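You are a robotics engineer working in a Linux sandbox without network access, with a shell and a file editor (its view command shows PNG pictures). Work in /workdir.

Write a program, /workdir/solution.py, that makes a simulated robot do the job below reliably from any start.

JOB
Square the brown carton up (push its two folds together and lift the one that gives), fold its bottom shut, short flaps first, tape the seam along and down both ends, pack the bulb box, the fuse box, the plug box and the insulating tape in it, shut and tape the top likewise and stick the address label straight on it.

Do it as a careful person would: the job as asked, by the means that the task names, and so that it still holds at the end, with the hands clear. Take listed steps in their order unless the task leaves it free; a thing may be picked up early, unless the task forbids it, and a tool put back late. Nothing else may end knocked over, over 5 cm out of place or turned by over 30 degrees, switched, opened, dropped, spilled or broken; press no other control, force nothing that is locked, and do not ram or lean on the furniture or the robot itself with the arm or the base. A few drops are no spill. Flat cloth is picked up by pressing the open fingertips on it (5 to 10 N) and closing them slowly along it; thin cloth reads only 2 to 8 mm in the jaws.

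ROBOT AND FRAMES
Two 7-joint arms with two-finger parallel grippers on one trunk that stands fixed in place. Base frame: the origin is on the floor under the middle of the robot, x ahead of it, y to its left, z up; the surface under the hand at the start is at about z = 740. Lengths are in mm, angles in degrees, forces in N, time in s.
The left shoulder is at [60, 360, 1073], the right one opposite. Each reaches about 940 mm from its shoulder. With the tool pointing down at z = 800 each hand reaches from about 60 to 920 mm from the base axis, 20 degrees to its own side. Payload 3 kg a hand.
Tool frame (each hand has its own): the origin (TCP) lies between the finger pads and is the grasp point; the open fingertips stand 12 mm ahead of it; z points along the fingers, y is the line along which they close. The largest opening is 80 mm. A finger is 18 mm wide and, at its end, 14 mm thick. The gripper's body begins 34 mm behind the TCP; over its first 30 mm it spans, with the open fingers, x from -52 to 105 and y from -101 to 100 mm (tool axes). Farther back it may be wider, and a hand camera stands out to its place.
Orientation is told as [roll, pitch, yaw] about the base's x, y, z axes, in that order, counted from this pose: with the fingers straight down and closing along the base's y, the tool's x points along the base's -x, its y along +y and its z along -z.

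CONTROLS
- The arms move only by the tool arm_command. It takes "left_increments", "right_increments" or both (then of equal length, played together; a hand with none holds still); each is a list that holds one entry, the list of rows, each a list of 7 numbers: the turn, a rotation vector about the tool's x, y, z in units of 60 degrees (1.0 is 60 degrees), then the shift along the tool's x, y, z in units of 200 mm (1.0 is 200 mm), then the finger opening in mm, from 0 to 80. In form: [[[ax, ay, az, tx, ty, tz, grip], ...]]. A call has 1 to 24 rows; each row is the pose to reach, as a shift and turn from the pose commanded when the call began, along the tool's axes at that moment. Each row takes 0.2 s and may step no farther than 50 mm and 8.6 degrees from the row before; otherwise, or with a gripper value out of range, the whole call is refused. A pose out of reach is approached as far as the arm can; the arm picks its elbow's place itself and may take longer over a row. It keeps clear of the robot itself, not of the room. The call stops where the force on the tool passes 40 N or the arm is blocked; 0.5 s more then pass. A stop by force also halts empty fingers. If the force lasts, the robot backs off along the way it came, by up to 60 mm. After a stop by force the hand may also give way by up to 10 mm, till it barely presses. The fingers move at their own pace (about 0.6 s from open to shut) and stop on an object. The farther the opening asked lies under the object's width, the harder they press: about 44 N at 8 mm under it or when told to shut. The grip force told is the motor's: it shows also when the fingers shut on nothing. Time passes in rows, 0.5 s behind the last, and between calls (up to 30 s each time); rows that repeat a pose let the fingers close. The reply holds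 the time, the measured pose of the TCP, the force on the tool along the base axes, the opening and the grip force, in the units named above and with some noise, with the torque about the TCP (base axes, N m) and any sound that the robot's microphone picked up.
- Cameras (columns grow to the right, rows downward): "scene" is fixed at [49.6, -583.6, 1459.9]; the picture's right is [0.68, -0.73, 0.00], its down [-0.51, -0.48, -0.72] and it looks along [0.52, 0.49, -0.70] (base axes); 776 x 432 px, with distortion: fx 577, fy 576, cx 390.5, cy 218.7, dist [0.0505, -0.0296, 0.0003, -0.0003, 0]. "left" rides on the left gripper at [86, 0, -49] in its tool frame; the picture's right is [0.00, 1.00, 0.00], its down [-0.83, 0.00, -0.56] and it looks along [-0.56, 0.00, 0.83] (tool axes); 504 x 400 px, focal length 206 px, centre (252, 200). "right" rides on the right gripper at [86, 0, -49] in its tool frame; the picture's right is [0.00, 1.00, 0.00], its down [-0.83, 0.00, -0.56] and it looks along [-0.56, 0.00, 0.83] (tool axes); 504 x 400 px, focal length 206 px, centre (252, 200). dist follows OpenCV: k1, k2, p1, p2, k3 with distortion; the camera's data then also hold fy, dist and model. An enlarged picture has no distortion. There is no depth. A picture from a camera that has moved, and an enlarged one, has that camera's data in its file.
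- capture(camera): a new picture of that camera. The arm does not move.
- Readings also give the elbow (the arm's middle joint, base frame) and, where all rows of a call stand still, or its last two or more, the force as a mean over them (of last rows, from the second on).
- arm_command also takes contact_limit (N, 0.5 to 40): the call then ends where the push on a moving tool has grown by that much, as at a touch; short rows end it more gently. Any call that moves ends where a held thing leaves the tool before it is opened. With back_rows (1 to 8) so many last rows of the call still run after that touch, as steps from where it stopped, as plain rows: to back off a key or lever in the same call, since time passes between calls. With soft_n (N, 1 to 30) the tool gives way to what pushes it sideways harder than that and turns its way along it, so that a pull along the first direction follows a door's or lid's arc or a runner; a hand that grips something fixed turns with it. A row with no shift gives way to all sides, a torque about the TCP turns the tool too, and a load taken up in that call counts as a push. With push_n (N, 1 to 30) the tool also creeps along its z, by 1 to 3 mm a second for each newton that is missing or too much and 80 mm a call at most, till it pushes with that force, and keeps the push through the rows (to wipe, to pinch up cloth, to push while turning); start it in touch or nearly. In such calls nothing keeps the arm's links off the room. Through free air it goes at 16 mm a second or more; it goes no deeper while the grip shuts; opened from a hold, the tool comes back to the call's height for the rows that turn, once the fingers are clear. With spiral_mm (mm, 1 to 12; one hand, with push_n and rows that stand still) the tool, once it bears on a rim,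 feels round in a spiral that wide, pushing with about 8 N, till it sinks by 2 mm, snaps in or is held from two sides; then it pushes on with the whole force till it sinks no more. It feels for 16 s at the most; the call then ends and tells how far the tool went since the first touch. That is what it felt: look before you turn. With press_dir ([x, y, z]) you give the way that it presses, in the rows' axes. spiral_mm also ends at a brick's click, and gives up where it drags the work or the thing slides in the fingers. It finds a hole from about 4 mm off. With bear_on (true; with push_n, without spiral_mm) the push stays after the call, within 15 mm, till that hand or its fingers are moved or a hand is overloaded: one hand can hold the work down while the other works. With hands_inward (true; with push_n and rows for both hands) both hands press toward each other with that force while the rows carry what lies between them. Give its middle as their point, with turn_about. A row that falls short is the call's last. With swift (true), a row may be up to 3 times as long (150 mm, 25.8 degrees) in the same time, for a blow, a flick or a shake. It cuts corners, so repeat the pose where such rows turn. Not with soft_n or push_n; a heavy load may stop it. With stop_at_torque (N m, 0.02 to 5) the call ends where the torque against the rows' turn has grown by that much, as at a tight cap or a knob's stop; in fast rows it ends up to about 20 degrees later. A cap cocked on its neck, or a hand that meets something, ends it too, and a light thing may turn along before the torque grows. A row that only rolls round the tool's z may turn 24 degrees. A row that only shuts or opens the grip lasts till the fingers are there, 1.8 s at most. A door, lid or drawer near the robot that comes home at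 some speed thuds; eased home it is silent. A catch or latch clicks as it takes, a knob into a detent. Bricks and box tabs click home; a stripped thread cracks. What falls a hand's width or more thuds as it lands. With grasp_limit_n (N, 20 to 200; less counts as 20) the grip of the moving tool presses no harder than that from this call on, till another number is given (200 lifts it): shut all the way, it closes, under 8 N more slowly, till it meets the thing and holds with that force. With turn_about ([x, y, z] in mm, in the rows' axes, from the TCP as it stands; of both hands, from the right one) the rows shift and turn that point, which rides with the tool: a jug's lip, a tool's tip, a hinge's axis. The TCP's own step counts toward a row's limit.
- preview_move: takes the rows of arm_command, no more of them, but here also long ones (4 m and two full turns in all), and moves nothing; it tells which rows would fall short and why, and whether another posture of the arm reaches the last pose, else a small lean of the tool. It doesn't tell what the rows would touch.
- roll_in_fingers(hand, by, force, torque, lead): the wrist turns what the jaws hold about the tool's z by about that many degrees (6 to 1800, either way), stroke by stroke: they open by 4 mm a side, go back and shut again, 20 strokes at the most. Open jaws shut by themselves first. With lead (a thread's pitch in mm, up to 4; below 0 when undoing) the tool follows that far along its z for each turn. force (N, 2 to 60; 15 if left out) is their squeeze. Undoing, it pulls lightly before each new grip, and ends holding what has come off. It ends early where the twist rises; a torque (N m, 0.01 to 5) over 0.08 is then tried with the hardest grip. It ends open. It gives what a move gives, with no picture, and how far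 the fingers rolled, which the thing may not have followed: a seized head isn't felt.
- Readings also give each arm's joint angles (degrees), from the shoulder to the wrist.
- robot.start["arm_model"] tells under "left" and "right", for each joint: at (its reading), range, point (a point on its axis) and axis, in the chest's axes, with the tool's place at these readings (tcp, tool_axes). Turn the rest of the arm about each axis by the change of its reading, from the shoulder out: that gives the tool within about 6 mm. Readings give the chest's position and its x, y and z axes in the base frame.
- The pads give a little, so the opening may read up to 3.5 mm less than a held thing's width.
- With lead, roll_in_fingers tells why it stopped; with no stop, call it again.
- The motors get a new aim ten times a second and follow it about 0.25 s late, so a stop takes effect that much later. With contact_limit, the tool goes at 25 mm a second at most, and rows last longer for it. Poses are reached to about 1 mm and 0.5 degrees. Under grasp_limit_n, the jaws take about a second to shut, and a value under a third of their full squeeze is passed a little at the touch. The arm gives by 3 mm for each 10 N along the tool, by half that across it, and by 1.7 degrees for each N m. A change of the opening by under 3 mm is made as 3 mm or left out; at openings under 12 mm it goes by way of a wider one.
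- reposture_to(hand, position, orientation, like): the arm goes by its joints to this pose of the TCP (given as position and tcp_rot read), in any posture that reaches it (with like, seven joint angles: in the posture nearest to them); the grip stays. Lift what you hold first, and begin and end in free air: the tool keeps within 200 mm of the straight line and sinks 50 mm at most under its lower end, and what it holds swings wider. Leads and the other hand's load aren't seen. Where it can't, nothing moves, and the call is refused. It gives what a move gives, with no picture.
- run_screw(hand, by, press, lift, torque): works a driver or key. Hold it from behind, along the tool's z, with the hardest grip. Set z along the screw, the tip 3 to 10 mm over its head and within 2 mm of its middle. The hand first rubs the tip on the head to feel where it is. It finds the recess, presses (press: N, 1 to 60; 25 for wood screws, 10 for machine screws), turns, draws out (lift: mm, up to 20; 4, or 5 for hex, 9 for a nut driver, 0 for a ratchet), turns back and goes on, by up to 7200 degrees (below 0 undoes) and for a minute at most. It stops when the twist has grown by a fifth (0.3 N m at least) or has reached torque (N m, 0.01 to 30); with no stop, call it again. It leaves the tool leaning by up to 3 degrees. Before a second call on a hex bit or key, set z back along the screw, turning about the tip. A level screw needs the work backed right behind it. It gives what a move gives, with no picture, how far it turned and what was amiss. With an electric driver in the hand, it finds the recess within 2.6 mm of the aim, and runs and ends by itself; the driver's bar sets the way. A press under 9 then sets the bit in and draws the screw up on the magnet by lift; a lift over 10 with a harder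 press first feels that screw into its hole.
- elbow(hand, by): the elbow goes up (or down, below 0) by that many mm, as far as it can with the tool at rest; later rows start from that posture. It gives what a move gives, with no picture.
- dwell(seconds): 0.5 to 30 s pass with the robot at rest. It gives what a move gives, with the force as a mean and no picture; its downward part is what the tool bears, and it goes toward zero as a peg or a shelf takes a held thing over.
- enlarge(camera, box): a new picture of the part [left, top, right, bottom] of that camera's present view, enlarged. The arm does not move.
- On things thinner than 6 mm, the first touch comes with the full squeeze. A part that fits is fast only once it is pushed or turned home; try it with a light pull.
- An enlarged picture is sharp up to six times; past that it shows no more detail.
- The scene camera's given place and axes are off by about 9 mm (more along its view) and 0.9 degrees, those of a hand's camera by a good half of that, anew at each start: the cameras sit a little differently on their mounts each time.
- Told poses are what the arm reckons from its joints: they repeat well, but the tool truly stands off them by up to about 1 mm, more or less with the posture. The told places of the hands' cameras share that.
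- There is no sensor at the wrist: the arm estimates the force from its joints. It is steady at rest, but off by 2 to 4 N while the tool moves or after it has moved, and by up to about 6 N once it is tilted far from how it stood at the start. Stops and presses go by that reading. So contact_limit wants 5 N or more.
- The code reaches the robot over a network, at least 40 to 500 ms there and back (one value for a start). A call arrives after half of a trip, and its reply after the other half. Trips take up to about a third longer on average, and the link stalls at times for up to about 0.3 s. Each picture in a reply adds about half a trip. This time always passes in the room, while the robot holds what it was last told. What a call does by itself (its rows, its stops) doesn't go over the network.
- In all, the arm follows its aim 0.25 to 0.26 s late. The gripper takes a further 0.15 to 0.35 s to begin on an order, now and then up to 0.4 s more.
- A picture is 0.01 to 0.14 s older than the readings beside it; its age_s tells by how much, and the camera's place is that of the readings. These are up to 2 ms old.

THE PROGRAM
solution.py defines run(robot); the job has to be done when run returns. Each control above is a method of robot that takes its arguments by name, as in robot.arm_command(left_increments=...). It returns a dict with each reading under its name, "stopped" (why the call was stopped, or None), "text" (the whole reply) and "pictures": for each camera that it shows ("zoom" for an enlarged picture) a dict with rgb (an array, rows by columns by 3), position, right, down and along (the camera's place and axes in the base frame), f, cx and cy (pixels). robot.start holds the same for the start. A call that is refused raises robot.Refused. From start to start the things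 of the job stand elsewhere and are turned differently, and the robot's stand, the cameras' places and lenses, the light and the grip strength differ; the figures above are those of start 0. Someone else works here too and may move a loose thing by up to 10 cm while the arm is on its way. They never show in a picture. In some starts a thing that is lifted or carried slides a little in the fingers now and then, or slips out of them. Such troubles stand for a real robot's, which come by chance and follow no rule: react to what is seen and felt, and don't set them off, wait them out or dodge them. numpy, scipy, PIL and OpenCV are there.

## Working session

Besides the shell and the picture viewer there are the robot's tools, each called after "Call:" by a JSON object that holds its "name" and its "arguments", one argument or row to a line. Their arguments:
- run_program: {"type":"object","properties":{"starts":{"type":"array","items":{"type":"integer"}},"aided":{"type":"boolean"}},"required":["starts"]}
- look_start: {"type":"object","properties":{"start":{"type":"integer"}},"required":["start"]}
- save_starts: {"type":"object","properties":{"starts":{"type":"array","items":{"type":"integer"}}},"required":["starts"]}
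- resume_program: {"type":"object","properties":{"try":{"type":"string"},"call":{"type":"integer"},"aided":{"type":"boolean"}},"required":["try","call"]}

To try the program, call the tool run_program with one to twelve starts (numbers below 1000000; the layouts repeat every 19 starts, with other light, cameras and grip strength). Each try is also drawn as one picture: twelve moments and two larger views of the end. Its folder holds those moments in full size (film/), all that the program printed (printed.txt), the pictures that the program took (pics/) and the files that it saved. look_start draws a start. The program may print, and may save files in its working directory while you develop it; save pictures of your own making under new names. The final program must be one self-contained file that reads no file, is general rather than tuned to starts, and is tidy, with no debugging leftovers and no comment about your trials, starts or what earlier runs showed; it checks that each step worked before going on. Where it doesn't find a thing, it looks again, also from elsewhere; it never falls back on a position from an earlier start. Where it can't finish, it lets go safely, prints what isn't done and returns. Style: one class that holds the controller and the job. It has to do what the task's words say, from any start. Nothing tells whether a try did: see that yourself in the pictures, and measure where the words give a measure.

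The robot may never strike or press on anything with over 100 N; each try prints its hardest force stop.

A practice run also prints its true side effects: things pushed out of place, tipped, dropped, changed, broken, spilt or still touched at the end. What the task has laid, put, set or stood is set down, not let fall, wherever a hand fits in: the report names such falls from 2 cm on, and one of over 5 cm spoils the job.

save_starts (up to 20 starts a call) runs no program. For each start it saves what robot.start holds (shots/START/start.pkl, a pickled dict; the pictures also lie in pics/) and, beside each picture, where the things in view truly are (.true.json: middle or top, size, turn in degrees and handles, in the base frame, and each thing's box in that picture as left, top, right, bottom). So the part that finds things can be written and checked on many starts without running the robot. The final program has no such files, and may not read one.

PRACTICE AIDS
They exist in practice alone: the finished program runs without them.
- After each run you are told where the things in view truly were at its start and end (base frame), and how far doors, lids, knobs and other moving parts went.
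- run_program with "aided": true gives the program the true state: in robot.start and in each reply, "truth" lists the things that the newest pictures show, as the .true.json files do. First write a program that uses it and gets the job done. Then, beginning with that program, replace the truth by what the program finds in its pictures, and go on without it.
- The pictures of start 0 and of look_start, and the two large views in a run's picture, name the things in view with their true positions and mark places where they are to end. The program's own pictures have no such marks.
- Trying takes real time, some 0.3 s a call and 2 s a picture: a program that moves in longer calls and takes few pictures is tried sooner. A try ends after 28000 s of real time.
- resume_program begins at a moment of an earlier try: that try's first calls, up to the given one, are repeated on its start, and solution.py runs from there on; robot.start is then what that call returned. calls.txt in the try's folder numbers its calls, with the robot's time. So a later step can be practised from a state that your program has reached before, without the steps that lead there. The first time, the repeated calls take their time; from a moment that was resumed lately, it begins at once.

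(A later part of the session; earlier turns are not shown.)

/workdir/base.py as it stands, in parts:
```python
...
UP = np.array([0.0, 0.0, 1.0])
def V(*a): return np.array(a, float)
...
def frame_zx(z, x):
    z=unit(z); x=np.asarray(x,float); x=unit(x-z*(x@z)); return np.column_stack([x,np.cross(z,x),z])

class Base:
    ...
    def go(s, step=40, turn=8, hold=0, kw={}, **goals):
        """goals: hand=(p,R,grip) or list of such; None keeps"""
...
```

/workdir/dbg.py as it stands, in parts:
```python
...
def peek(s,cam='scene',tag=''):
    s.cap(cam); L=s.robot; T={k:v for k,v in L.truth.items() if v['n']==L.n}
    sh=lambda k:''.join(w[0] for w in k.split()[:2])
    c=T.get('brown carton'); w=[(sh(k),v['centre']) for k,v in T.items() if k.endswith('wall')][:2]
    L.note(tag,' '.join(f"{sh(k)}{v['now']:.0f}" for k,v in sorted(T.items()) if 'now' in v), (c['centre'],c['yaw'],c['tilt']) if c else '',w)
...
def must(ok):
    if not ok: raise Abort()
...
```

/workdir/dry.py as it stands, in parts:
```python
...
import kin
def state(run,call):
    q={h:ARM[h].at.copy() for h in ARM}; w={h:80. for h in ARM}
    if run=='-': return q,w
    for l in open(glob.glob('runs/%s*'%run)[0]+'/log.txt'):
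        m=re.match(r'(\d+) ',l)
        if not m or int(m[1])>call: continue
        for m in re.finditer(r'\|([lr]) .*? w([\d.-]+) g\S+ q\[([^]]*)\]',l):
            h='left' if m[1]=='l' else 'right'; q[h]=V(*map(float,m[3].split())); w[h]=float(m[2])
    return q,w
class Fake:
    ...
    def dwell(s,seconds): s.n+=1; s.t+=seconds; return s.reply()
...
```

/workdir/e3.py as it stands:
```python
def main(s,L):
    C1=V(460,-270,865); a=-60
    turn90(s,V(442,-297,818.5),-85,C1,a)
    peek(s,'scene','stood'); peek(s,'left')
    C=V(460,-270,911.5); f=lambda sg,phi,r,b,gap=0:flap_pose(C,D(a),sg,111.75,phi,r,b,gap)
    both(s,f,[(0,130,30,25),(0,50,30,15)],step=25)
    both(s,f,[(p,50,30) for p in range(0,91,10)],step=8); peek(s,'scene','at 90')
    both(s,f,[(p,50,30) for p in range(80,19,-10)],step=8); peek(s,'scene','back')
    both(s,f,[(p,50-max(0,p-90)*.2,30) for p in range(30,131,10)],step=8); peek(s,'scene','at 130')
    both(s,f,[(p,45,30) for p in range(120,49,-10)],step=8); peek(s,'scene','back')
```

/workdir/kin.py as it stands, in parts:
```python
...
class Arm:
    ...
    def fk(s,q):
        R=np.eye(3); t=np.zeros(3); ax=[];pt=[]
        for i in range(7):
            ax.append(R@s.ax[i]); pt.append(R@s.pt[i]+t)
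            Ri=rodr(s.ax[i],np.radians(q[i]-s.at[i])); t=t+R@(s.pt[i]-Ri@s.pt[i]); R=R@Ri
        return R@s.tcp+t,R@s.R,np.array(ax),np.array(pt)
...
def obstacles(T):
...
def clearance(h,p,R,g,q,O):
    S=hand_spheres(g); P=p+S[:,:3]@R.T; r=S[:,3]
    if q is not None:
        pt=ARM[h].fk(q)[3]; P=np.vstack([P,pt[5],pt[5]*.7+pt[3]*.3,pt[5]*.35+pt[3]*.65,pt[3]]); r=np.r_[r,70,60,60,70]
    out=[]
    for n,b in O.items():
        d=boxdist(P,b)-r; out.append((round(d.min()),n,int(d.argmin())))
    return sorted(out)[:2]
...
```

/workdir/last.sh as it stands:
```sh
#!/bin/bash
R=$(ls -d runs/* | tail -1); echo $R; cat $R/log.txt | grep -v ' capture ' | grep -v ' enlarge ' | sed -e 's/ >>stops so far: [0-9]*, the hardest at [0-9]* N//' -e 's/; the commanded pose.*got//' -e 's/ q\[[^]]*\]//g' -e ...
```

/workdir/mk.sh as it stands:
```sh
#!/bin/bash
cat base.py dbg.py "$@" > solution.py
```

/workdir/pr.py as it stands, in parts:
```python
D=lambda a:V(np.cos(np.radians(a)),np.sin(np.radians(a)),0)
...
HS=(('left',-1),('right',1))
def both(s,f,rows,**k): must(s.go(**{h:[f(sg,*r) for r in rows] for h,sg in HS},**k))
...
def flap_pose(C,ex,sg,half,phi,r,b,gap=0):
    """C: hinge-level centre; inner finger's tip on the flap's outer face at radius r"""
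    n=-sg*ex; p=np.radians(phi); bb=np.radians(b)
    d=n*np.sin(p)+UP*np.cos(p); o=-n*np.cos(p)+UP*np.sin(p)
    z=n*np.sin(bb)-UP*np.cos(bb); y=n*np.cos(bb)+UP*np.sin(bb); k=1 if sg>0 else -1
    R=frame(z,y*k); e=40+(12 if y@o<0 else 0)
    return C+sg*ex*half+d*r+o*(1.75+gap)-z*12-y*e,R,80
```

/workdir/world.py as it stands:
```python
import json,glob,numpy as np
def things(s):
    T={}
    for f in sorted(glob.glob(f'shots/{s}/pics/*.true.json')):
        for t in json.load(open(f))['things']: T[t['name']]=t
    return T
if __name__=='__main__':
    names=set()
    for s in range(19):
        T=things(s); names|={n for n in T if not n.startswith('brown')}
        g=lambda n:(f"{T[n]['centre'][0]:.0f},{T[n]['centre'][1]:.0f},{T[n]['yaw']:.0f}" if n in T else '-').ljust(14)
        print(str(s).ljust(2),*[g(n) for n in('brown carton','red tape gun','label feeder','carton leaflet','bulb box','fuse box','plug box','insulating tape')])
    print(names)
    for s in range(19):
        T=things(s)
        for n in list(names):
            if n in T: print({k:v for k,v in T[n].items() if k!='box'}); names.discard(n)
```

View /workdir/runs/029_start15/film.png

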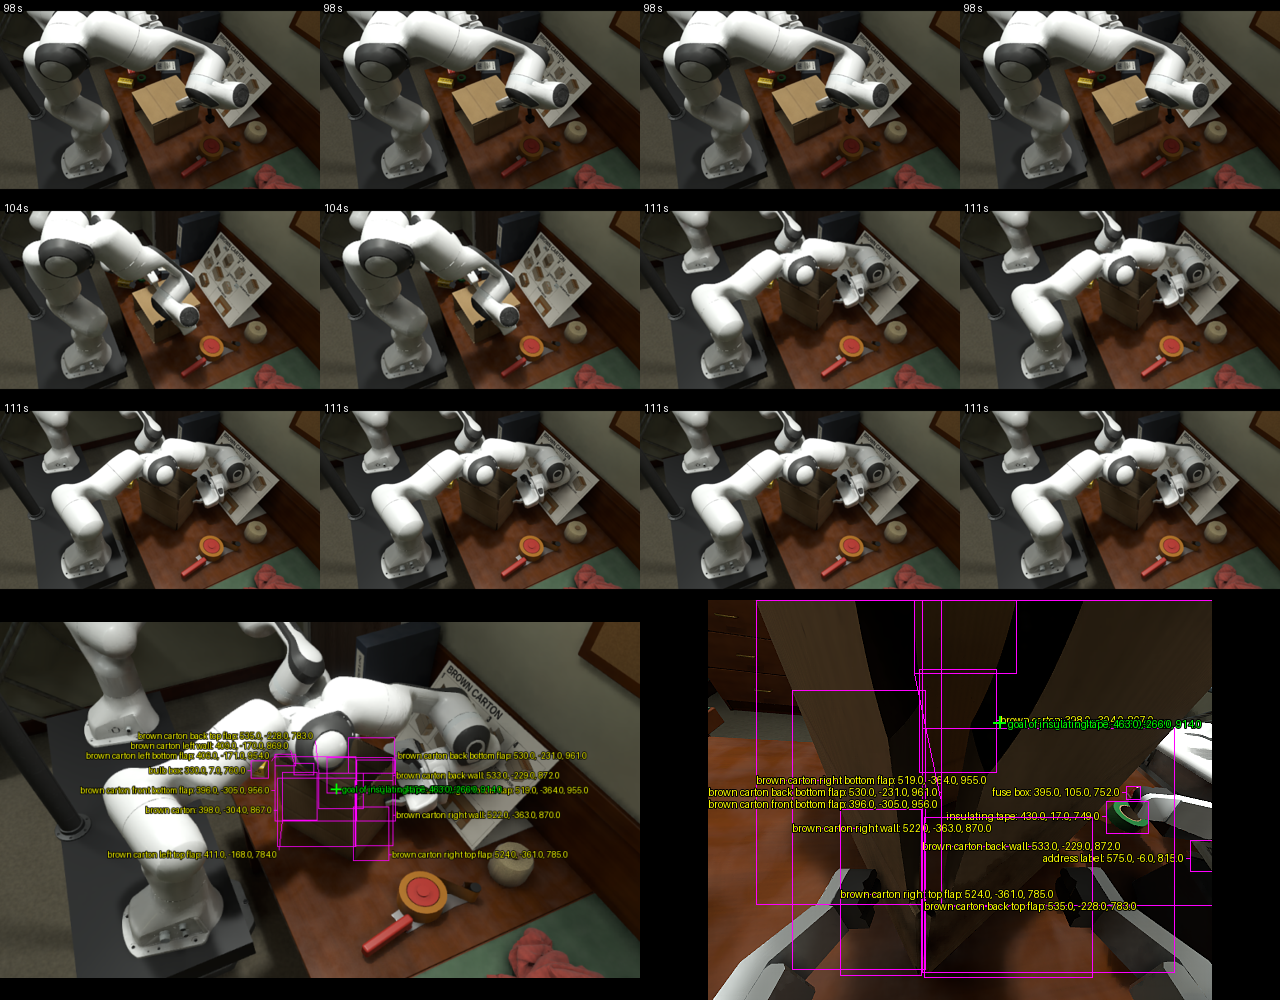

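```bash
cd /workdir; grep -h '^[345] arm' runs/029_start15/log.txt | cut -c1-700; python3 - <<'E'
from kin import *
T=things(15); print(T['carton leaflet']); O=obstacles(T)
import re
l=[x for x in open('runs/029_start15/log.txt') if x.startswith('4 arm')][0]
for h,m in zip(('left','right'),re.findall(r'q\[([^]]*)\]',l)):
    q=V(*map(float,m.split())); p,R,ax,pt=ARM[h].fk(q); print(h,p.round(),pt.round(),clearance(h,p,R,80,q,O))
E
```

```text
3 arm_com t109.0   |l [485.8 -162.0 935.4] [-39.8 58.2 24.6] F[-3.3 12.5 0.7] T[0.4 -0.03 -0.53] w80.1 g2 q[-19 63 70 113 21 23 54] |r [562.5 -324.7 936.0] [39.2 58.3 25.1] F[3.6 -9.5 -0.5] T[-0.34 -0.11 0.39] w80.1 g0 q[20 49 -32 78 29 126 -19] >>stops so far: 3, the hardest at 48 N
4 arm_com t110.9  stopped in row 5 (right hand): the arm was blocked (hand on something outside); the commanded pose is now the measured one |l [484.0 -152.6 883.7] [-40.4 74.9 28.5] F[1.4 4.4 0.4] T[0.18 -0.15 -0.16] w80.1 g1 q[-22 78 70 112 26 24 50] |r [575.7 -307.6 886.2] [37.8 74.4 29.0] F[0.4 -1.8 -0.5] T[-0.12 -0.07 -0.11] w80.1 g0 q[15 68 -27 53 28 141 -9] >>the right wrist leant on something, up to 18 N / stops so far: 4, the hardest at 48 N / stopped in row 5 (right hand): the arm was blocked (hand on something outside); the commanded pose is now the measured oneTraceback (most recent call last):
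  File "<stdin>", line 2, in <module>
KeyError: 'carton leaflet'
```

```bash
cd /workdir; cat world.py; python3 - <<'E'
from world import things
for s in range(19):
    T=things(s); g=lambda n:(tuple(int(x) for x in T[n]['centre'][:2])+(int(T[n]['yaw']),)) if n in T else None
    print(s,'c',g('brown carton'),'leaf',g('carton leaflet'),'gun',g('red tape gun'),'feed',g('label feeder'),'file',g('box file'),[ (n,g(n)) for n in T if not n.startswith(('brown','carton l','red tape','label f','box file','bulb','fuse','plug','insul','address'))])
E
```

```text
import json,glob,numpy as np
def things(s):
    T={}
    for f in sorted(glob.glob(f'shots/{s}/pics/*.true.json')):
        for t in json.load(open(f))['things']: T[t['name']]=t
    return T
if __name__=='__main__':
    names=set()
    for s in range(19):
        T=things(s); names|={n for n in T if not n.startswith('brown')}
        g=lambda n:(f"{T[n]['centre'][0]:.0f},{T[n]['centre'][1]:.0f},{T[n]['yaw']:.0f}" if n in T else '-').ljust(14)
        print(str(s).ljust(2),*[g(n) for n in('brown carton','red tape gun','label feeder','carton leaflet','bulb box','fuse box','plug box','insulating tape')])
    print(names)
    for s in range(19):
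        T=things(s)
        for n in list(names):
            if n in T: print({k:v for k,v in T[n].items() if k!='box'}); names.discard(n)
0 c (550, -158, -116) leaf None gun None feed (618, 137, -101) file None []
1 c (483, -180, -90) leaf None gun None feed (634, 75, -90) file None []
2 c (506, -113, -53) leaf None gun (494, -457, 16) feed None file None []
3 c (533, -130, -90) leaf None gun None feed None file None []
4 c (484, -167, -72) leaf None gun (611, -485, 3) feed (691, 131, -87) file None []
5 c None leaf (870, -244, -87) gun (569, -509, -3) feed (702, 56, -92) file (913, 115, -88) []
6 c (387, -90, -94) leaf (786, -145, -94) gun (503, -487, 8) feed (570, 199, -80) file (813, 165, -88) [('twine spool', (788, -475, 90))]
7 c None leaf (757, -188, -94) gun (451, -428, 19) feed (600, 206, -83) file (813, 165, -88) []
8 c (521, -150, -77) leaf None gun None feed None file None []
9 c (461, -103, -90) leaf (793, -189, -83) gun None feed (597, 207, -86) file (813, 165, -88) []
10 c (612, -171, -101) leaf None gun (607, -581, 10) feed None file None []
11 c (573, -191, -86) leaf None gun None feed (640, 74, -85) file (863, 65, -88) []
12 c (424, -189, -104) leaf None gun None feed (601, 79, -79) file (813, 65, -88) []
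13 c (621, -154, -91) leaf None gun (653, -494, 14) feed (764, 103, -82) file None []
14 c None leaf None gun None feed (584, 225, -90) file None []
15 c (427, -180, -83) leaf None gun None feed (599, -15, -111) file (813, 65, -88) []
16 c (476, -148, -96) leaf None gun None feed (634, 75, -90) file None []
17 c (433, -130, -90) leaf None gun None feed (584, 125, -90) file (813, 115, -88) []
18 c (406, -115, -95) leaf (800, -195, -85) gun (464, -468, 9) feed (599, 121, -84) file (813, 165, -88) []
```

```bash
cd /workdir; python3 - <<'E'
import json
from world import things
T=things(18); print(T['carton leaflet'],T['red tape gun'])
json.dump({'15':{'carton leaflet':dict(T['carton leaflet'],centre=[809,-280,873],yaw=-92),'red tape gun':dict(T['red tape gun'],centre=[517,-577,769],yaw=11)}},open('extra.json','w'))
t=open('world.py').read().replace("    return T\n","    T.update(json.load(open('extra.json')).get(str(s),{}))\n    return T\n",1); open('world.py','w').write(t)
E
python3 dry.py 014 42; sed -i 's/C1=V(460,-270,865); a=-60/C1=V(440,-270,865); a=-85/; s/C=V(460,-270,911.5)/C=V(440,-270,911.5)/' e3.py; ./mk.sh pr.py e3.py; python3 dry.py 014 42 all | cut -c1-250
```

```text
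{'name': 'carton leaflet', 'centre': [800.0, -195.0, 873.0], 'size': [420.0, 193.0, 265.0], 'yaw': -85.0, 'tilt': 0, 'foot_top_z': [740.0, 1005.0], 'box': [494, 86, 786, 371]} {'name': 'red tape gun', 'centre': [464.0, -468.0, 769.0], 'size': [307.0, 125.0, 58.0], 'yaw': 9.0, 'tilt': 0, 'foot_top_z': [740.0, 798.0], 'handles': [[374.0, -499.0, 769.0]], 'box': [453, 369, 622, 440]}
4 gap 61 | l [ 487. -155.  884.] [-40.  75.  30.] err 0 marg 33(j2) clear (35, 'label feeder') q[-16  66  63 110  51  31  36] | r [ 573. -305.  884.] [40. 75. 30.] err 0 marg 32(j2) clear (-46, 'leaflet') q[ 12  67 -21  56  27 140  -6]
6 gap 61 | l [ 487. -155.  874.] [-40.  75.  30.] err 0 marg 34(j2) clear (28, 'label feeder') q[-12  61  57 108  60  36  31] | r [ 573. -305.  874.] [40. 75. 30.] err 0 marg 32(j2) clear (-50, 'leaflet') q[  8  66 -14  55  23 138  -3]
7 gap 70 | l [ 478. -140.  874.] [-40.  75.  30.] err 0 marg 39(j2) clear (20, 'label feeder') q[-11  56  54 111  66  40  27] | r [ 581. -319.  874.] [40. 75. 30.] err 0 marg 30(j2) clear (-56, 'leaflet') q[  3  69  -9  50  20 140  -1]
8 gap 97 | l [ 397. -137. 1145.] [-40.   0.  30.] err 0 marg 46(j2) clear (40, 'label feeder') q[-21 -28  72 128  60  31  44] | r [ 544. -391. 1145.] [40.  0. 30.] err 0 marg 27(j6) clear (-47, 'leaflet') q[-15   3  -1 104  27 102 -47]
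dry ok 19 calls 37 s
1 gap 98 | l [ 424. -193.  899.] [-40. -15.   5.] err 0 marg 17(j6) clear (111, 'label feeder') q[ 32  31  24 127  -4 -16  52] | r [ 442. -402.  899.] [ 40. -15.   5.] err 0 marg 20(j4) clear (73, 'roll') q[ 27  -3 -47 153  54  52 -74]
2 gap 61 | l [ 425. -212.  899.] [-40. -15.   5.] err 0 marg 17(j6) clear (112, 'label feeder') q[ 35  33  22 123  -2 -15  52] | r [ 441. -384.  899.] [ 40. -15.   5.] err 0 marg 20(j4) clear (74, 'roll') q[ 28  -5 -45 154  55  50 -73]
3 gap 61 | l [ 513. -177.  884.] [-40.  75.   5.] err 0 marg 20(j6) clear (-10, 'box file') q[ 1 68 48 80 34 68 49] | r [ 528. -349.  884.] [40. 75.  5.] err 0 marg 19(j4) clear (26, 'leaflet') q[ 12  53 -30  87  40 128  -3]
5 gap 61 | l [ 513. -177.  874.] [-40.  75.   5.] err 0 marg 32(j2) clear (-10, 'box file') q[ 6 65 41 79 42 71 45] | r [ 528. -349.  874.] [40. 75.  5.] err 0 marg 45(j2) clear (21, 'leaflet') q[ 11  54 -29  86  40 127  -3]
6 gap 69 | l [ 511. -160.  874.] [-40.  75.   5.] err 0 marg 35(j2) clear (-23, 'box file') q[ 7 62 36 81 47 74 42] | r [ 529. -366.  874.] [40. 75.  5.] err 0 marg 45(j2) clear (21, 'leaflet') q[  9  54 -29  85  39 127  -4]
7 gap 97 | l [ 439. -122. 1145.] [-40.  -0.   5.] err 0 marg 40(j2) clear (-27, 'box file') q[  4  -6  44 122  47  37  21] | r [ 465. -415. 1145.] [40.  0.  5.] err 0 marg 41(j6) clear (33, 'leaflet') q[ 14 -21 -34 129  25  85 -27]
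10 gap 191 | l [424. -91. 946.] [-30.  -0.   5.] err 0 marg 39(j4) clear (137, 'label feeder') q[  7  13  45 135  35  14  21] | r [ 456. -449.  946.] [30.  0.  5.] err 0 marg 30(j4) clear (122, 'roll') q[ 14  -6 -37 144  27  58 -45]
11 gap 61 | l [ 431. -168.  904.] [-30.  -0.   5.] err 0 marg 40(j4) clear (116, 'label feeder') q[ 25  27  31 123  21   9  35] | r [ 449. -372.  904.] [30.  0.  5.] err 0 marg 23(j4) clear (101, 'roll') q[ 20  -4 -31 151  37  48 -45]
13 gap 62 | l [ 427. -123.  943.] [-30.  -0.   5.] err 0 marg 43(j6) clear (119, 'label feeder') q[ 16  17  38 130  30  13  27] | r [ 453. -417.  943.] [30.  0.  5.] err 0 marg 23(j4) clear (105, 'roll') q[ 15  -8 -33 147  28  55 -42]
15 gap 61 | l [ 430. -151.  876.] [-30.  -0.   5.] err 0 marg 39(j6) clear (95, 'bulb box') q[ 23  29  32 125  25   6  29] | r [ 450. -389.  876.] [30.  0.  5.] err 0 marg 23(j4) clear (71, 'roll') q[ 18   2 -31 150  42  47 -52]
17 gap 71 | l [ 429. -141.  926.] [-30.  -0.   5.] err 0 marg 39(j6) clear (99, 'bulb box') q[ 22  20  33 127  29  11  29] | r [ 451. -399.  926.] [30.  0.  5.] err 0 marg 23(j4) clear (74, 'roll') q[ 16  -7 -32 149  32  52 -43]
dry ok 18 calls 36 s
```

```bash
cd /workdir; sed -i 's/C1=V(440,-270,865); a=-85/C1=V(415,-290,865); a=-76/; s/C=V(440,-270,911.5)/C=V(415,-290,911.5)/' e3.py; ./mk.sh pr.py e3.py; python3 dry.py 014 42 all | cut -c1-250 | sed -e 's/q\[[^]]*\]//g'
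```

```text
1 gap 98 | l [ 424. -193.  899.] [-40. -15.   5.] err 0 marg 17(j6) clear (111, 'label feeder')  | r [ 442. -402.  899.] [ 40. -15.   5.] err 0 marg 20(j4) clear (73, 'roll') 
2 gap 61 | l [ 425. -212.  899.] [-40. -15.   5.] err 0 marg 17(j6) clear (112, 'label feeder')  | r [ 441. -384.  899.] [ 40. -15.   5.] err 0 marg 20(j4) clear (74, 'roll') 
3 gap 61 | l [ 474. -191.  935.] [-40.  58.  12.] err 0 marg 20(j6) clear (55, 'box file')  | r [ 511. -360.  935.] [40. 58. 12.] err 0 marg 19(j4) clear (91, 'roll') 
4 gap 61 | l [ 472. -187.  884.] [-40.  75.  14.] err 0 marg 35(j2) clear (38, 'box file')  | r [ 514. -354.  884.] [40. 75. 14.] err 0 marg 46(j2) clear (22, 'leaflet') 
6 gap 61 | l [ 472. -187.  874.] [-40.  75.  14.] err 0 marg 36(j2) clear (38, 'box file')  | r [ 514. -354.  874.] [40. 75. 14.] err 0 marg 45(j2) clear (17, 'leaflet') 
7 gap 70 | l [ 468. -171.  874.] [-40.  75.  14.] err 0 marg 39(j2) clear (38, 'box file')  | r [ 518. -370.  874.] [40. 75. 14.] err 0 marg 44(j2) clear (13, 'leaflet') 
8 gap 97 | l [ 391. -144. 1145.] [-40.   0.  14.] err 0 marg 44(j2) clear (39, 'box file')  | r [ 462. -430. 1145.] [40.  0. 14.] err 0 marg 38(j6) clear (24, 'leaflet') 
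11 gap 191 | l [ 372. -116.  946.] [-30.   0.  14.] err 0 marg 33(j4) clear (137, 'bulb box')  | r [ 458. -464.  946.] [30.  0. 14.] err 0 marg 34(j4) clear (117, 'roll') 
12 gap 61 | l [ 390. -191.  904.] [-30.   0.  14.] err 0 marg 34(j4) clear (116, 'bulb box')  | r [ 440. -389.  904.] [30.  0. 14.] err 0 marg 25(j4) clear (94, 'roll') 
14 gap 62 | l [ 379. -147.  943.] [-30.   0.  14.] err 0 marg 36(j6) clear (120, 'bulb box')  | r [ 451. -433.  943.] [30.  0. 14.] err 0 marg 25(j4) clear (98, 'roll') 
16 gap 61 | l [ 386. -175.  876.] [-30.   0.  14.] err 0 marg 31(j6) clear (84, 'bulb box')  | r [ 444. -406.  876.] [30.  0. 14.] err 0 marg 25(j4) clear (63, 'roll') 
18 gap 71 | l [ 384. -164.  926.] [-30.   0.  14.] err 0 marg 32(j6) clear (88, 'bulb box')  | r [ 446. -416.  926.] [30.  0. 14.] err 0 marg 25(j4) clear (66, 'roll') 
dry ok 19 calls 37 s
```

Call:
{"name": "resume_program", "arguments": {
  "try": "runs/014_start15",
  "call": 42,
  "aided": true
}}

```text
start 15: the program ran to its end; ended at 139 s after 19 calls; force stops 0; side effects: none; picture: runs/030_start15/film.png
truly, at the start (base frame, mm): brown carton middle [427.0, -180.0, 742.0], turned -83.0 degrees; bulb box middle [330.0, 7.0, 760.0], turned -36.0 degrees; brown carton inside top [383.0, -186.0, 818.0], turned -83.0 degrees; fuse box middle [395.0, 105.0, 752.0], turned -99.0 degrees; plug box middle [560.0, 116.0, 760.0], turned -168.0 degrees; insulating tape middle [430.0, 17.0, 749.0], turned 88.0 degrees; address label middle [575.0, -6.0, 815.0], turned -111.0 degrees; label feeder middle [599.0, -15.0, 777.0], turned -111.0 degrees; brown carton back top flap middle [533.0, -319.0, 751.0], turned to 0.0 degrees (shut 90.0, open 0.0); brown carton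 back wall middle [445.0, -329.0, 751.0], turned to 178.0 degrees (shut 90.0, open 0.0); box file middle [813.0, 65.0, 890.0], turned -88.0 degrees; brown carton right top flap middle [533.0, -354.0, 744.0], turned to -0.0 degrees (shut 90.0, open 0.0); brown carton right wall middle [449.0, -364.0, 744.0], turned to 2.0 degrees (shut 90.0, open 0.0); brown carton back bottom flap middle [356.0, -340.0, 751.0], turned to 0.0 degrees (shut 90.0, open 0.0); brown carton right bottom flap middle [364.0, -374.0, 744.0], turned to -0.0 degrees (shut 90.0, open 0.0); brown carton front top flap middle [515.0, -170.0, 742.0], turned to 0.0 degrees (shut 90.0, open 0.0)
truly, at the end (base frame, mm): brown carton middle [340.0, -307.0, 866.0], turned -76.0 degrees; bulb box middle [330.0, 7.0, 760.0], turned -36.0 degrees; brown carton inside top [415.0, -288.0, 911.0], turned -76.0 degrees; fuse box middle [395.0, 105.0, 752.0], turned -99.0 degrees; plug box middle [560.0, 116.0, 760.0], turned -168.0 degrees; insulating tape middle [430.0, 17.0, 749.0], turned 88.0 degrees; address label middle [575.0, -6.0, 815.0], turned -111.0 degrees; brown carton left bottom flap middle [396.0, -215.0, 928.0], turned to 66.6 degrees (shut 90.0, open 0.0); brown carton right bottom flap middle [434.0, -363.0, 928.0], turned to 67.9 degrees (shut 90.0, open 0.0); brown carton left wall middle [388.0, -181.0, 866.0], turned to 89.2 degrees (shut 90.0, open 0.0); brown carton right wall middle [443.0, -398.0, 866.0], turned to 89.2 degrees (shut 90.0, open 0.0); brown carton left top flap middle [387.0, -180.0, 782.0], turned to -1.3 degrees (shut 90.0, open 0.0); brown carton right top flap middle [442.0, -397.0, 782.0], turned to 1.4 degrees (shut 90.0, open 0.0); brown carton front bottom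 flap middle [341.0, -307.0, 955.0], turned to 0.2 degrees (shut 90.0, open 0.0); brown carton back bottom flap middle [490.0, -271.0, 955.0], turned to 0.1 degrees (shut 90.0, open 0.0); brown carton back wall middle [490.0, -271.0, 866.0], turned to 90.8 degrees (shut 90.0, open 0.0)
truly, parts that move: brown carton back top flap turns from 90 (shut) to 0 (open) degrees: 0 at the start, 0 to 1.4 on the way, 1.4 at the end; brown carton back wall turns from 90 (shut) to 0 (open) degrees: 178 at the start, 87.4 to 178 on the way, 90.8 at the end; brown carton right top flap turns from 90 (shut) to 0 (open) degrees: -0 at the start, -0 to 1.5 on the way, 1.4 at the end; brown carton right wall turns from 90 (shut) to 0 (open) degrees: 2 at the start, 2 to 92.6 on the way, 89.2 at the end; brown carton back bottom flap turns from 90 (shut) to 0 (open) degrees: 0 at the start, 0 to 0.1 on the way, 0.1 at the end; brown carton right bottom flap turns from 90 (shut) to 0 (open) degrees: -0 at the start, -0 to 130.5 on the way, 67.9 at the end; brown carton front top flap turns from 90 (shut) to 0 (open) degrees: 0 at the start, 0 to 2 on the way, 1.2 at the end; brown carton left wall turns from 90 (shut) to 0 (open) degrees: 92.6 at the start, 88.7 to 92.6 on the way, 89.2 at the end
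```

```bash
cd /workdir; ./last.sh 40
```

```text
runs/030_start15
1 t101.6   |l [424.1 -193.3 899.0] [-40.2 -15.2 4.8] F[1.5 0.5 0.4] w79.8 g0 |r [442.7 -402.2 899.2] [40.4 -15.0 4.9] F[-1.9 -1.5 -0.1] w80.1 g0
2 t103.6   |l [426.3 -207.6 898.6] [-39.4 -15.1 4.9] F[0.7 12.3 0.7] w80.1 g1 |r [441.3 -387.1 899.3] [39.6 -15.1 4.7] F[-0.3 -11.8 -0.2] w80.1 g1
3 t109.0   |l [474.4 -187.6 935.0] [-39.7 58.1 11.8] F[-0.8 13.6 0.4] w80.1 g2 |r [512.2 -363.5 936.1] [39.4 58.0 12.3] F[0.9 -9.8 -1.5] w80.1 g0
4 t110.8   |l [472.6 -183.1 883.8] [-40.3 74.6 13.0] F[-0.7 13.8 0.0] w80.1 g1 |r [516.0 -357.6 884.0] [39.4 74.8 14.0] F[1.5 -10.7 -1.4] w80.1 g0
# air bb0 bt1 bw91 fb0 ft1 lb0 lt-1 lw89 rb-0 rt2 rw89 ([341.0, -306.0, 868.0], -76.0, 87) [('bw', [491.0, -271.0, 877.0]), ('rw', [443.0, -397.0, 872.0])]
6 t112.4   |l [472.7 -182.9 874.1] [-40.6 75.0 12.6] F[-1.8 12.7 1.2] w80.1 g1 |r [515.6 -357.3 875.0] [39.1 75.1 13.7] F[3.7 -9.4 3.0] w80.1 g0
7 t113.8   |l [469.1 -170.9 874.6] [-41.0 74.9 13.0] F[1.6 0.2 -0.6] w79.8 g0 |r [518.7 -370.0 873.5] [41.0 74.9 14.9] F[-1.6 1.3 0.0] w80.1 g0
8 t118.4   |l [391.8 -143.4 1145.5] [-40.1 0.0 13.9] F[1.4 0.6 0.1] w79.8 g0 |r [463.6 -428.7 1144.8] [40.1 0.0 14.2] F[-0.8 -2.0 -0.9] w80.1 g0
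# stood bb0 bt1 bw91 fb0 lb0 lt-1 lw89 rb-0 rt2 rw89 ([341.0, -305.0, 866.0], -76.0, 90) [('bw', [491.0, -271.0, 866.0]), ('rw', [443.0, -397.0, 866.0])]
#  bb0 bw91 fb0 lb0 lt-1 lw89 rb-0 rt2 rw89 ([341.0, -305.0, 866.0], -76.0, 90) [('bw', [491.0, -271.0, 866.0]), ('rw', [443.0, -397.0, 866.0])]
11 t121.5   |l [371.8 -115.6 946.4] [-30.5 0.0 13.8] F[1.5 1.1 0.1] w79.8 g0 |r [459.3 -462.8 945.5] [30.1 -0.2 14.2] F[-0.5 -1.2 0.8] w80.1 g0
12 t126.1   |l [391.6 -190.3 905.8] [-30.8 -0.1 13.9] F[0.3 4.1 5.0] w79.8 g0 |r [441.2 -388.3 905.4] [30.3 -0.3 14.2] F[-0.5 -3.2 5.5] w80.1 g0
# at 90 bb0 bw90 fb0 lb89 lt-1 lw90 rb90 rt1 rw90 ([341.0, -306.0, 866.0], -76.0, 90) [('bw', [491.0, -270.0, 866.0]), ('rw', [443.0, -397.0, 866.0])]
14 t130.5   |l [379.1 -147.2 943.1] [-30.4 0.0 13.9] F[2.1 0.6 0.7] w79.8 g0 |r [451.1 -432.1 943.3] [30.0 -0.2 14.2] F[-1.0 -0.4 1.4] w80.1 g0
# back bb0 bw91 fb0 lb45 lt-1 lw89 rb45 rt1 rw89 ([341.0, -307.0, 866.0], -76.0, 90) [('bw', [490.0, -271.0, 866.0]), ('rw', [443.0, -397.0, 866.0])]
16 t135.6   |l [386.2 -176.1 876.9] [-30.6 0.0 13.8] F[1.8 -3.1 3.1] w80.1 g0 |r [443.9 -402.6 875.7] [30.2 -0.1 14.3] F[-1.5 4.1 3.2] w80.1 g0
# at 130 bb0 bw90 fb0 ft1 lb128 lt-1 lw90 rb130 rt1 rw90 ([340.0, -307.0, 866.0], -76.0, 90) [('bw', [490.0, -271.0, 866.0]), ('rw', [442.0, -397.0, 866.0])]
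18 t138.4   |l [383.2 -164.4 925.9] [-30.4 0.0 13.9] F[0.9 0.6 -0.4] w79.8 g0 |r [446.6 -414.7 925.6] [30.0 -0.2 14.2] F[-1.0 -0.3 1.0] w80.1 g0
# back bb0 bw91 fb0 lb67 lt-1 lw89 rb68 rt1 rw89 ([340.0, -307.0, 866.0], -76.0, 90) [('bw', [490.0, -271.0, 866.0]), ('rw', [443.0, -398.0, 866.0])]
```

```bash
cd /workdir
cat >> pr.py <<'E'
def long_pose(C,ex,sg,phi,r,gap=0,beta=28,off=25,near='left'):
    """closed fingers on a long flap; left hand (sg=-1) takes the near flap"""
    m=np.cross(UP,ex)*(1 if sg<0 else -1)   # inward normal of this hand's flap
    n=-sg*ex; p=np.radians(phi); b=np.radians(beta)
    d=m*np.sin(p)+UP*np.cos(p); o=-m*np.cos(p)+UP*np.sin(p)
    R=frame_zx(n*np.sin(b)-UP*np.cos(b),-n*np.cos(b)-UP*np.sin(b))
    return C-m*76.75+sg*ex*off+d*r+o*(1.75+gap)-m*12-R@V(9,0,12),R,0
E
cat > e3.py <<'E'
def main(s,L):
    a=-76; s.grip={'left':80,'right':80}
    C=V(415,-289,912); f=lambda sg,phi,r,b,gap=0:flap_pose(C,D(a),sg,111.75,phi,r,b,gap)
    for n in (1,1,2):
        both(s,f,[(p,50-max(0,p-90)*.2,30) for p in range(65,136,10)],step=12)
        for i in range(n): L.dwell(seconds=30)
        both(s,f,[(p,45,30) for p in range(125,64,-15)],step=12); peek(s,'scene','back')
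    both(s,f,[(50,50,30),(10,150,30,0)],step=25)
    C=V(415,-289,916); g=lambda sg,phi,r,gap=0:long_pose(C,D(a),sg,phi,r,gap)
    must(s.go(**{h:(g(sg,0,160,15)[0]+D(a)*sg*90,g(sg,0,160,15)[1],0) for h,sg in HS})); peek(s,'scene','before long')
    both(s,g,[(0,160,15),(0,58,12)],step=25)
    both(s,g,[(p,58) for p in range(0,31,10)],step=6); peek(s,'scene','30')
    both(s,g,[(p,55) for p in range(40,61,10)],step=6); peek(s,'scene','60')
    both(s,g,[(p,45) for p in range(70,91,10)],step=6,hold=2); peek(s,'scene','90')
    both(s,g,[(p,50) for p in range(80,29,-10)],step=8); peek(s,'scene','back')
E
./mk.sh pr.py e3.py; python3 dry.py 030 19 | cut -c1-330
```

```text
dry ok 25 calls 149 s
```

Call:
{"name": "resume_program", "arguments": {
  "try": "runs/030_start15",
  "call": 19,
  "aided": true
}}

```text
start 15: the program ran to its end; ended at 57 s after 2 calls; force stops 1, the hardest at 64 N; side effects: parcel back is still touched; picture: runs/031_start15/film.png
truly, at the start (base frame, mm): brown carton middle [427.0, -180.0, 742.0], turned -83.0 degrees; bulb box middle [330.0, 7.0, 760.0], turned -36.0 degrees; brown carton inside top [383.0, -186.0, 818.0], turned -83.0 degrees; fuse box middle [395.0, 105.0, 752.0], turned -99.0 degrees; plug box middle [560.0, 116.0, 760.0], turned -168.0 degrees; insulating tape middle [430.0, 17.0, 749.0], turned 88.0 degrees; address label middle [575.0, -6.0, 815.0], turned -111.0 degrees; label feeder middle [599.0, -15.0, 777.0], turned -111.0 degrees; brown carton back top flap middle [533.0, -319.0, 751.0], turned to 0.0 degrees (shut 90.0, open 0.0); brown carton back wall middle [445.0, -329.0, 751.0], turned to 178.0 degrees (shut 90.0, open 0.0); box file middle [813.0, 65.0, 890.0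], turned -88.0 degrees; brown carton right top flap middle [533.0, -354.0, 744.0], turned to -0.0 degrees (shut 90.0, open 0.0); brown carton right wall middle [449.0, -364.0, 744.0], turned to 2.0 degrees (shut 90.0, open 0.0); brown carton back bottom flap middle [356.0, -340.0, 751.0], turned to 0.0 degrees (shut 90.0, open 0.0); brown carton right bottom flap middle [364.0, -374.0, 744.0], turned to -0.0 degrees (shut 90.0, open 0.0); brown carton front top flap middle [515.0, -170.0, 742.0], turned to 0.0 degrees (shut 90.0, open 0.0)
truly, at the end (base frame, mm): brown carton middle [436.0, -297.0, 742.0], turned -86.0 degrees; bulb box middle [330.0, 7.0, 760.0], turned -36.0 degrees; fuse box middle [395.0, 105.0, 752.0], turned -99.0 degrees; plug box middle [560.0, 116.0, 760.0], turned -168.0 degrees; insulating tape middle [430.0, 17.0, 749.0], turned 88.0 degrees; address label middle [575.0, -6.0, 815.0], turned -111.0 degrees; brown carton back wall middle [438.0, -319.0, 894.0], turned to 98.4 degrees (shut 90.0, open 0.0); brown carton left wall middle [430.0, -196.0, 818.0], turned to 81.6 degrees (shut 90.0, open 0.0); brown carton left bottom flap middle [345.0, -202.0, 818.0], turned to 0.0 degrees (shut 90.0, open 0.0); brown carton right wall middle [444.0, -420.0, 818.0], turned to 81.6 degrees (shut 90.0, open 0.0); brown carton back top flap middle [527.0, -313.0, 894.0], turned to 0.1 degrees (shut 90.0, open 0.0); brown carton back bottom flap middle [349.0, -324.0, 894.0], turned to 0.1 degrees (shut 90.0, open 0.0); brown carton right top flap middle [529.0, -414.0, 817.0], turned to -0.0 degrees (shut 90.0, open 0.0); brown carton right bottom flap middle [360.0, -425.0, 818.0], turned to -0.0 degrees (shut 90.0, open 0.0); brown carton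 left top flap middle [515.0, -191.0, 818.0], turned to 0.0 degrees (shut 90.0, open 0.0); brown carton front bottom flap middle [348.0, -303.0, 742.0], turned to 0.0 degrees (shut 90.0, open 0.0)
truly, parts that move: brown carton back top flap turns from 90 (shut) to 0 (open) degrees: 0 at the start, 0 to 0.1 on the way, 0.1 at the end; brown carton back wall turns from 90 (shut) to 0 (open) degrees: 178 at the start, 45 to 178 on the way, 98.4 at the end; brown carton right top flap turns from 90 (shut) to 0 (open) degrees: -0 at the start, -0 to -0 on the way, -0 at the end; brown carton right wall turns from 90 (shut) to 0 (open) degrees: 2 at the start, 2 to 135 on the way, 81.6 at the end; brown carton back bottom flap turns from 90 (shut) to 0 (open) degrees: 0 at the start, 0 to 0.1 on the way, 0.1 at the end; brown carton right bottom flap turns from 90 (shut) to 0 (open) degrees: -0 at the start, -0 to -0 on the way, -0 at the end; brown carton front top flap turns from 90 (shut) to 0 (open) degrees: 0 at the start, 0 to 0.6 on the way, 0.6 at the end; brown carton left wall turns from 90 (shut) to 0 (open) degrees: 120 at the start, 80.3 to 135 on the way, 81.6 at the end
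```

```bash
cd /workdir; ./last.sh 40 230
```

```text
runs/031_start15
1 t57.2  stopped in row 16 (right hand): the force on the tool passed its limit at 64 N (the readings are from after the stop); the commanded pose is now the measured one |l [388.3 -189.3 911.4] [-29.7 -0.1 14.0] F[-0.2 0.5 0.0] w
# ABORT
#  bb0 bt0 bw98 fb0 lb0 lt0 lw82 rb-0 rt-0 rw82 ([436.0, -297.0, 742.0], -86.0, 0) [('lw', [430.0, -196.0, 818.0]), ('rw', [445.0, -419.0, 818.0])]
```

```bash
cd /workdir; tail -3 runs/030_start15/calls.txt; head -2 runs/030_start15/calls.txt; wc -l runs/030_start15/calls.txt
python3 - <<'E'
t=open('dry.py').read()
t=t.replace("    for l in open(glob.glob('runs/%s*'%run)[0]+'/log.txt'):\n","    d=glob.glob('runs/%s*'%run)[0]; call-=offset(d)\n    for l in open(d+'/log.txt'):\n")
t=t.replace("def state(run,call):","from lastlog import offset\ndef state(run,call):")
open('dry.py','w').write(t)
open('lastlog.py','w').write('''import re,sys,glob
def offset(d):
    a=[int(m[1]) for l in open(d+'/calls.txt') if (m:=re.match(r'\\s*(?:call )?(\\d+)',l))]
    b=[int(m[1]) for l in open(d+'/log.txt') if (m:=re.match(r'(\\d+) ',l))]
    return max(a)-max(b)
if __name__=='__main__':
    n=int(sys.argv[1]); w=int(sys.argv[2]); d=sorted(glob.glob('runs/*'))[-1] if len(sys.argv)<4 else glob.glob('runs/%s*'%sys.argv[3])[0]
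    o=offset(d); out=[]
    for l in open(d+'/log.txt'):
        if ' capture ' in l or ' enlarge ' in l: continue
        l=re.sub(r'^(\\d+) ',lambda m:str(int(m[1])+o)+' ',l.rstrip())
        for p in (r' >>stops so far: \\d+, the hardest at \\d+ N$',r'stops so far: \\d+, the hardest at \\d+ N',r'; the commanded pose is now the measured one',r' q\\[[^]]*\\]',r' T\\[[^]]*\\]',r'arm_com ',r' \\(the readings are from after the stop\\)'): l=re.sub(p,'',l)
        out.append(l[:w])
    print(d); print('\\n'.join(out[-n:]))
''')
open('last.sh','w').write('#!/bin/bash\npython3 lastlog.py ${1:-40} ${2:-300} $3\n')
E
./last.sh 3 200 030
```

```text
59 135.7 s capture
60 138.4 s arm_command
61 138.6 s capture
1 3.3 s arm_command
2 5.2 s arm_command
61 runs/030_start15/calls.txt
runs/030_start15
# at 130 bb0 bw90 fb0 ft1 lb128 lt-1 lw90 rb130 rt1 rw90 ([340.0, -307.0, 866.0], -76.0, 90) [('bw', [490.0, -271.0, 866.0]), ('rw', [442.0, -397.0, 866.0])]
60 t138.4   |l [383.2 -164.4 925.9] [-30.4 0.0 13.9] F[0.9 0.6 -0.4] w79.8 g0 |r [446.6 -414.7 925.6] [30.0 -0.2 14.2] F[-1.0 -0.3 1.0] w80.1 g0
# back bb0 bw91 fb0 lb67 lt-1 lw89 rb68 rt1 rw89 ([340.0, -307.0, 866.0], -76.0, 90) [('bw', [490.0, -271.0, 866.0]), ('rw', [443.0, -398.0, 866.0])]
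```

Call:
{"name": "resume_program", "arguments": {
  "try": "runs/030_start15",
  "call": 60,
  "aided": true
}}

```text
start 15: the program ran to its end; ended at 286 s after 21 calls; force stops 1, the hardest at 44 N; side effects: parcel back bottom is still touched; parcel front bottom is still touched; picture: runs/032_start15/film.png
truly, at the start (base frame, mm): brown carton middle [427.0, -180.0, 742.0], turned -83.0 degrees; bulb box middle [330.0, 7.0, 760.0], turned -36.0 degrees; brown carton inside top [383.0, -186.0, 818.0], turned -83.0 degrees; fuse box middle [395.0, 105.0, 752.0], turned -99.0 degrees; plug box middle [560.0, 116.0, 760.0], turned -168.0 degrees; insulating tape middle [430.0, 17.0, 749.0], turned 88.0 degrees; address label middle [575.0, -6.0, 815.0], turned -111.0 degrees; label feeder middle [599.0, -15.0, 777.0], turned -111.0 degrees; brown carton back top flap middle [533.0, -319.0, 751.0], turned to 0.0 degrees (shut 90.0, open 0.0); brown carton back wall middle [445.0, -329.0, 751.0], turned to 178.0 degrees (shut 90.0, open 0.0); box file middle [813.0, 65.0, 890.0], turned -88.0 degrees; brown carton right top flap middle [533.0, -354.0, 744.0], turned to -0.0 degrees (shut 90.0, open 0.0); brown carton right wall middle [449.0, -364.0, 744.0], turned to 2.0 degrees (shut 90.0, open 0.0); brown carton back bottom flap middle [356.0, -340.0, 751.0], turned to 0.0 degrees (shut 90.0, open 0.0); brown carton right bottom flap middle [364.0, -374.0, 744.0], turned to -0.0 degrees (shut 90.0, open 0.0); brown carton front top flap middle [515.0, -170.0, 742.0], turned to 0.0 degrees (shut 90.0, open 0.0)
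truly, at the end (base frame, mm): brown carton middle [338.0, -305.0, 866.0], turned -80.0 degrees; bulb box middle [330.0, 7.0, 760.0], turned -36.0 degrees; brown carton inside top [413.0, -292.0, 911.0], turned -80.0 degrees; plug box middle [560.0, 116.0, 760.0], turned -168.0 degrees; address label middle [575.0, -6.0, 815.0], turned -111.0 degrees; brown carton front bottom flap middle [355.0, -302.0, 951.0], turned to 28.3 degrees (shut 90.0, open 0.0); brown carton back bottom flap middle [471.0, -282.0, 951.0], turned to 27.8 degrees (shut 90.0, open 0.0); brown carton left bottom flap middle [401.0, -219.0, 917.0], turned to 84.0 degrees (shut 90.0, open 0.0); brown carton right bottom flap middle [426.0, -365.0, 917.0], turned to 84.0 degrees (shut 90.0, open 0.0); brown carton back wall middle [489.0, -279.0, 866.0], turned to 90.1 degrees (shut 90.0, open 0.0); brown carton left wall middle [394.0, -182.0, 866.0], turned to 89.9 degrees (shut 90.0, open 0.0); brown carton right wall middle [433.0, -402.0, 866.0], turned to 89.9 degrees (shut 90.0, open 0.0); brown carton front top flap middle [338.0, -305.0, 778.0], turned to 0.5 degrees (shut 90.0, open 0.0); brown carton back top flap middle [488.0, -279.0, 778.0], turned to 0.9 degrees (shut 90.0, open 0.0); brown carton left top flap middle [394.0, -181.0, 782.0], turned to -1.3 degrees (shut 90.0, open 0.0); brown carton right top flap middle [432.0, -401.0, 782.0], turned to 1.4 degrees (shut 90.0, open 0.0)
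truly, parts that move: brown carton back top flap turns from 90 (shut) to 0 (open) degrees: 0 at the start, -0.4 to 1.4 on the way, 0.9 at the end; brown carton back wall turns from 90 (shut) to 0 (open) degrees: 178 at the start, 87.4 to 178 on the way, 90.1 at the end; brown carton right top flap turns from 90 (shut) to 0 (open) degrees: -0 at the start, -0 to 1.5 on the way, 1.4 at the end; brown carton right wall turns from 90 (shut) to 0 (open) degrees: 2 at the start, 2 to 92.6 on the way, 89.9 at the end; brown carton back bottom flap turns from 90 (shut) to 0 (open) degrees: 0 at the start, 0 to 28.1 on the way, 27.8 at the end; brown carton right bottom flap turns from 90 (shut) to 0 (open) degrees: -0 at the start, -0 to 134.8 on the way, 84 at the end; brown carton front top flap turns from 90 (shut) to 0 (open) degrees: 0 at the start, 0 to 2 on the way, 0.5 at the end; brown carton left wall turns from 90 (shut) to 0 (open) degrees: 92.6 at the start, 88.7 to 92.6 on the way, 89.9 at the end
```

```bash
cd /workdir; ./last.sh 40 200
```

```text
runs/032_start15
61 t140.9   |l [385.4 -171.4 874.6] [-30.0 -0.3 13.8] F[2.5 -2.4 3.0] w80.1 g1 |r [443.8 -406.3 874.8] [30.3 0.1 13.8] F[-1.3 4.0 2.4] w80.1 g0
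62 dwell t171.6 {'seconds': 30}  |l [385.5 -171.4 874.8] [-29.9 -0.3 13.8] F[2.6 -2.4 2.8] w80.1 g0 |r [443.8 -406.5 874.8] [30.3 0.1 13.8] F[-0.9 4.1 1.9] w80.1 g0
63 t173.2   |l [388.1 -180.0 923.3] [-29.9 -0.3 13.9] F[1.2 0.6 -1.7] w79.8 g0 |r [442.2 -398.1 923.2] [30.2 0.1 13.8] F[-1.1 0.0 -0.6] w80.1 g0
# back bb0 bw91 fb0 lb82 lt-1 lw89 rb81 rt1 rw89 ([340.0, -307.0, 866.0], -76.0, 90) [('rw', [443.0, -398.0, 866.0]), ('lw', [387.0, -181.0, 866.0])]
65 t175.7   |l [385.5 -171.3 874.9] [-30.0 -0.3 13.9] F[1.3 -3.1 3.2] w80.1 g1 |r [444.2 -406.3 875.0] [30.3 0.1 13.8] F[-3.2 3.9 3.0] w80.1 g0
66 dwell t206.3 {'seconds': 30}  |l [385.5 -171.0 875.0] [-30.0 -0.3 13.8] F[0.9 -3.0 2.7] w80.1 g1 |r [443.8 -406.6 875.0] [30.3 0.1 13.7] F[-1.3 4.3 3.4] w80.1 g0
67 t207.9   |l [388.0 -180.1 923.2] [-29.9 -0.3 13.9] F[0.8 0.9 -0.1] w79.8 g0 |r [441.7 -398.6 923.2] [30.2 0.1 13.8] F[-2.0 0.0 -1.1] w80.1 g0
# back bb0 bw91 fb0 lb82 lt-1 lw89 rb81 rt1 rw89 ([340.0, -307.0, 866.0], -75.0, 90) [('rw', [443.0, -398.0, 866.0]), ('lw', [387.0, -181.0, 866.0])]
69 t210.4   |l [385.5 -171.4 875.2] [-30.0 -0.3 13.9] F[1.4 -3.0 1.8] w80.1 g0 |r [443.6 -406.3 874.4] [30.3 0.1 13.8] F[-3.6 3.2 2.1] w80.1 g0
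70 dwell t241.0 {'seconds': 30}  |l [385.6 -171.3 875.2] [-29.9 -0.3 13.9] F[1.9 -2.9 1.4] w80.1 g1 |r [443.8 -406.4 874.4] [30.3 0.1 13.8] F[-3.3 3.2 2.2] w80.1 g0
71 dwell t271.6 {'seconds': 30}  |l [385.6 -171.3 875.2] [-29.9 -0.3 13.9] F[1.8 -3.0 1.5] w80.1 g1 |r [443.8 -406.5 874.4] [30.3 0.1 13.8] F[-3.2 3.1 2.2] w80.1 g0
72 t273.3   |l [388.5 -179.6 922.3] [-29.9 -0.3 13.9] F[0.6 0.1 -1.0] w79.8 g0 |r [442.3 -398.8 923.5] [30.2 0.1 13.8] F[-0.7 -0.4 0.2] w80.1 g0
# back bb0 bw91 fb0 lb82 lt-1 lw89 rb82 rt1 rw89 ([339.0, -307.0, 866.0], -75.0, 90) [('rw', [443.0, -397.0, 866.0]), ('lw', [385.0, -181.0, 866.0])]
74 t275.5   |l [381.4 -155.3 1044.6] [-29.9 -0.2 13.9] F[0.8 1.1 -0.2] w79.8 g0 |r [448.0 -423.8 1045.1] [30.2 0.0 13.8] F[-0.4 -0.7 0.1] w80.1 g0
75 t278.5   |l [284.8 -205.9 1091.0] [0.1 -28.0 -76.2] F[0.7 1.3 -0.6] w0.0 g25 |r [545.0 -373.1 1091.6] [-0.1 -28.1 104.1] F[0.0 -1.3 1.1] w0.0 g25
# before long bb0 bw91 fb0 lb82 lt-1 lw89 rb82 rt1 rw89 ([339.0, -307.0, 866.0], -75.0, 90) [('rw', [443.0, -397.0, 866.0]), ('lw', [385.0, -181.0, 866.0])]
77 t281.3   |l [310.6 -292.3 988.6] [0.2 -27.6 -76.1] F[0.5 1.3 0.8] w0.0 g25 |r [520.3 -287.3 989.2] [0.1 -28.1 103.8] F[-0.5 -0.7 2.4] w0.0 g26
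78 t283.8   |l [344.5 -283.3 984.4] [0.0 -27.6 -76.2] F[-13.0 1.4 7.8] w0.0 g24 |r [484.3 -297.3 985.2] [-0.7 -27.9 104.0] F[11.9 -0.5 5.1] w0.0 g26
# 30 bb23 bt1 bw90 fb23 ft1 lb83 lt-1 lw90 rb82 rt1 rw90 ([340.0, -305.0, 866.0], -78.0, 90) [('rw', [438.0, -399.0, 866.0]), ('lw', [392.0, -180.0, 866.0])]
80 t285.7  stopped in row 6 (right hand): the force on the tool passed its limit at 44 N |l [346.0 -283.2 982.1] [0.2 -28.0 -76.7] F[-10.3 2.5 4.8] w0.0 g25 |r [480.4 -301.7 983.6] [-1.8 -27.5 104.4] 
# ABORT
#  bb28 bt1 bw90 fb28 ft1 lb84 lt-1 lw90 rb84 rt1 rw90 ([337.0, -305.0, 866.0], -80.0, 90) [('rw', [432.0, -402.0, 866.0]), ('lw', [394.0, -182.0, 866.0])]
```

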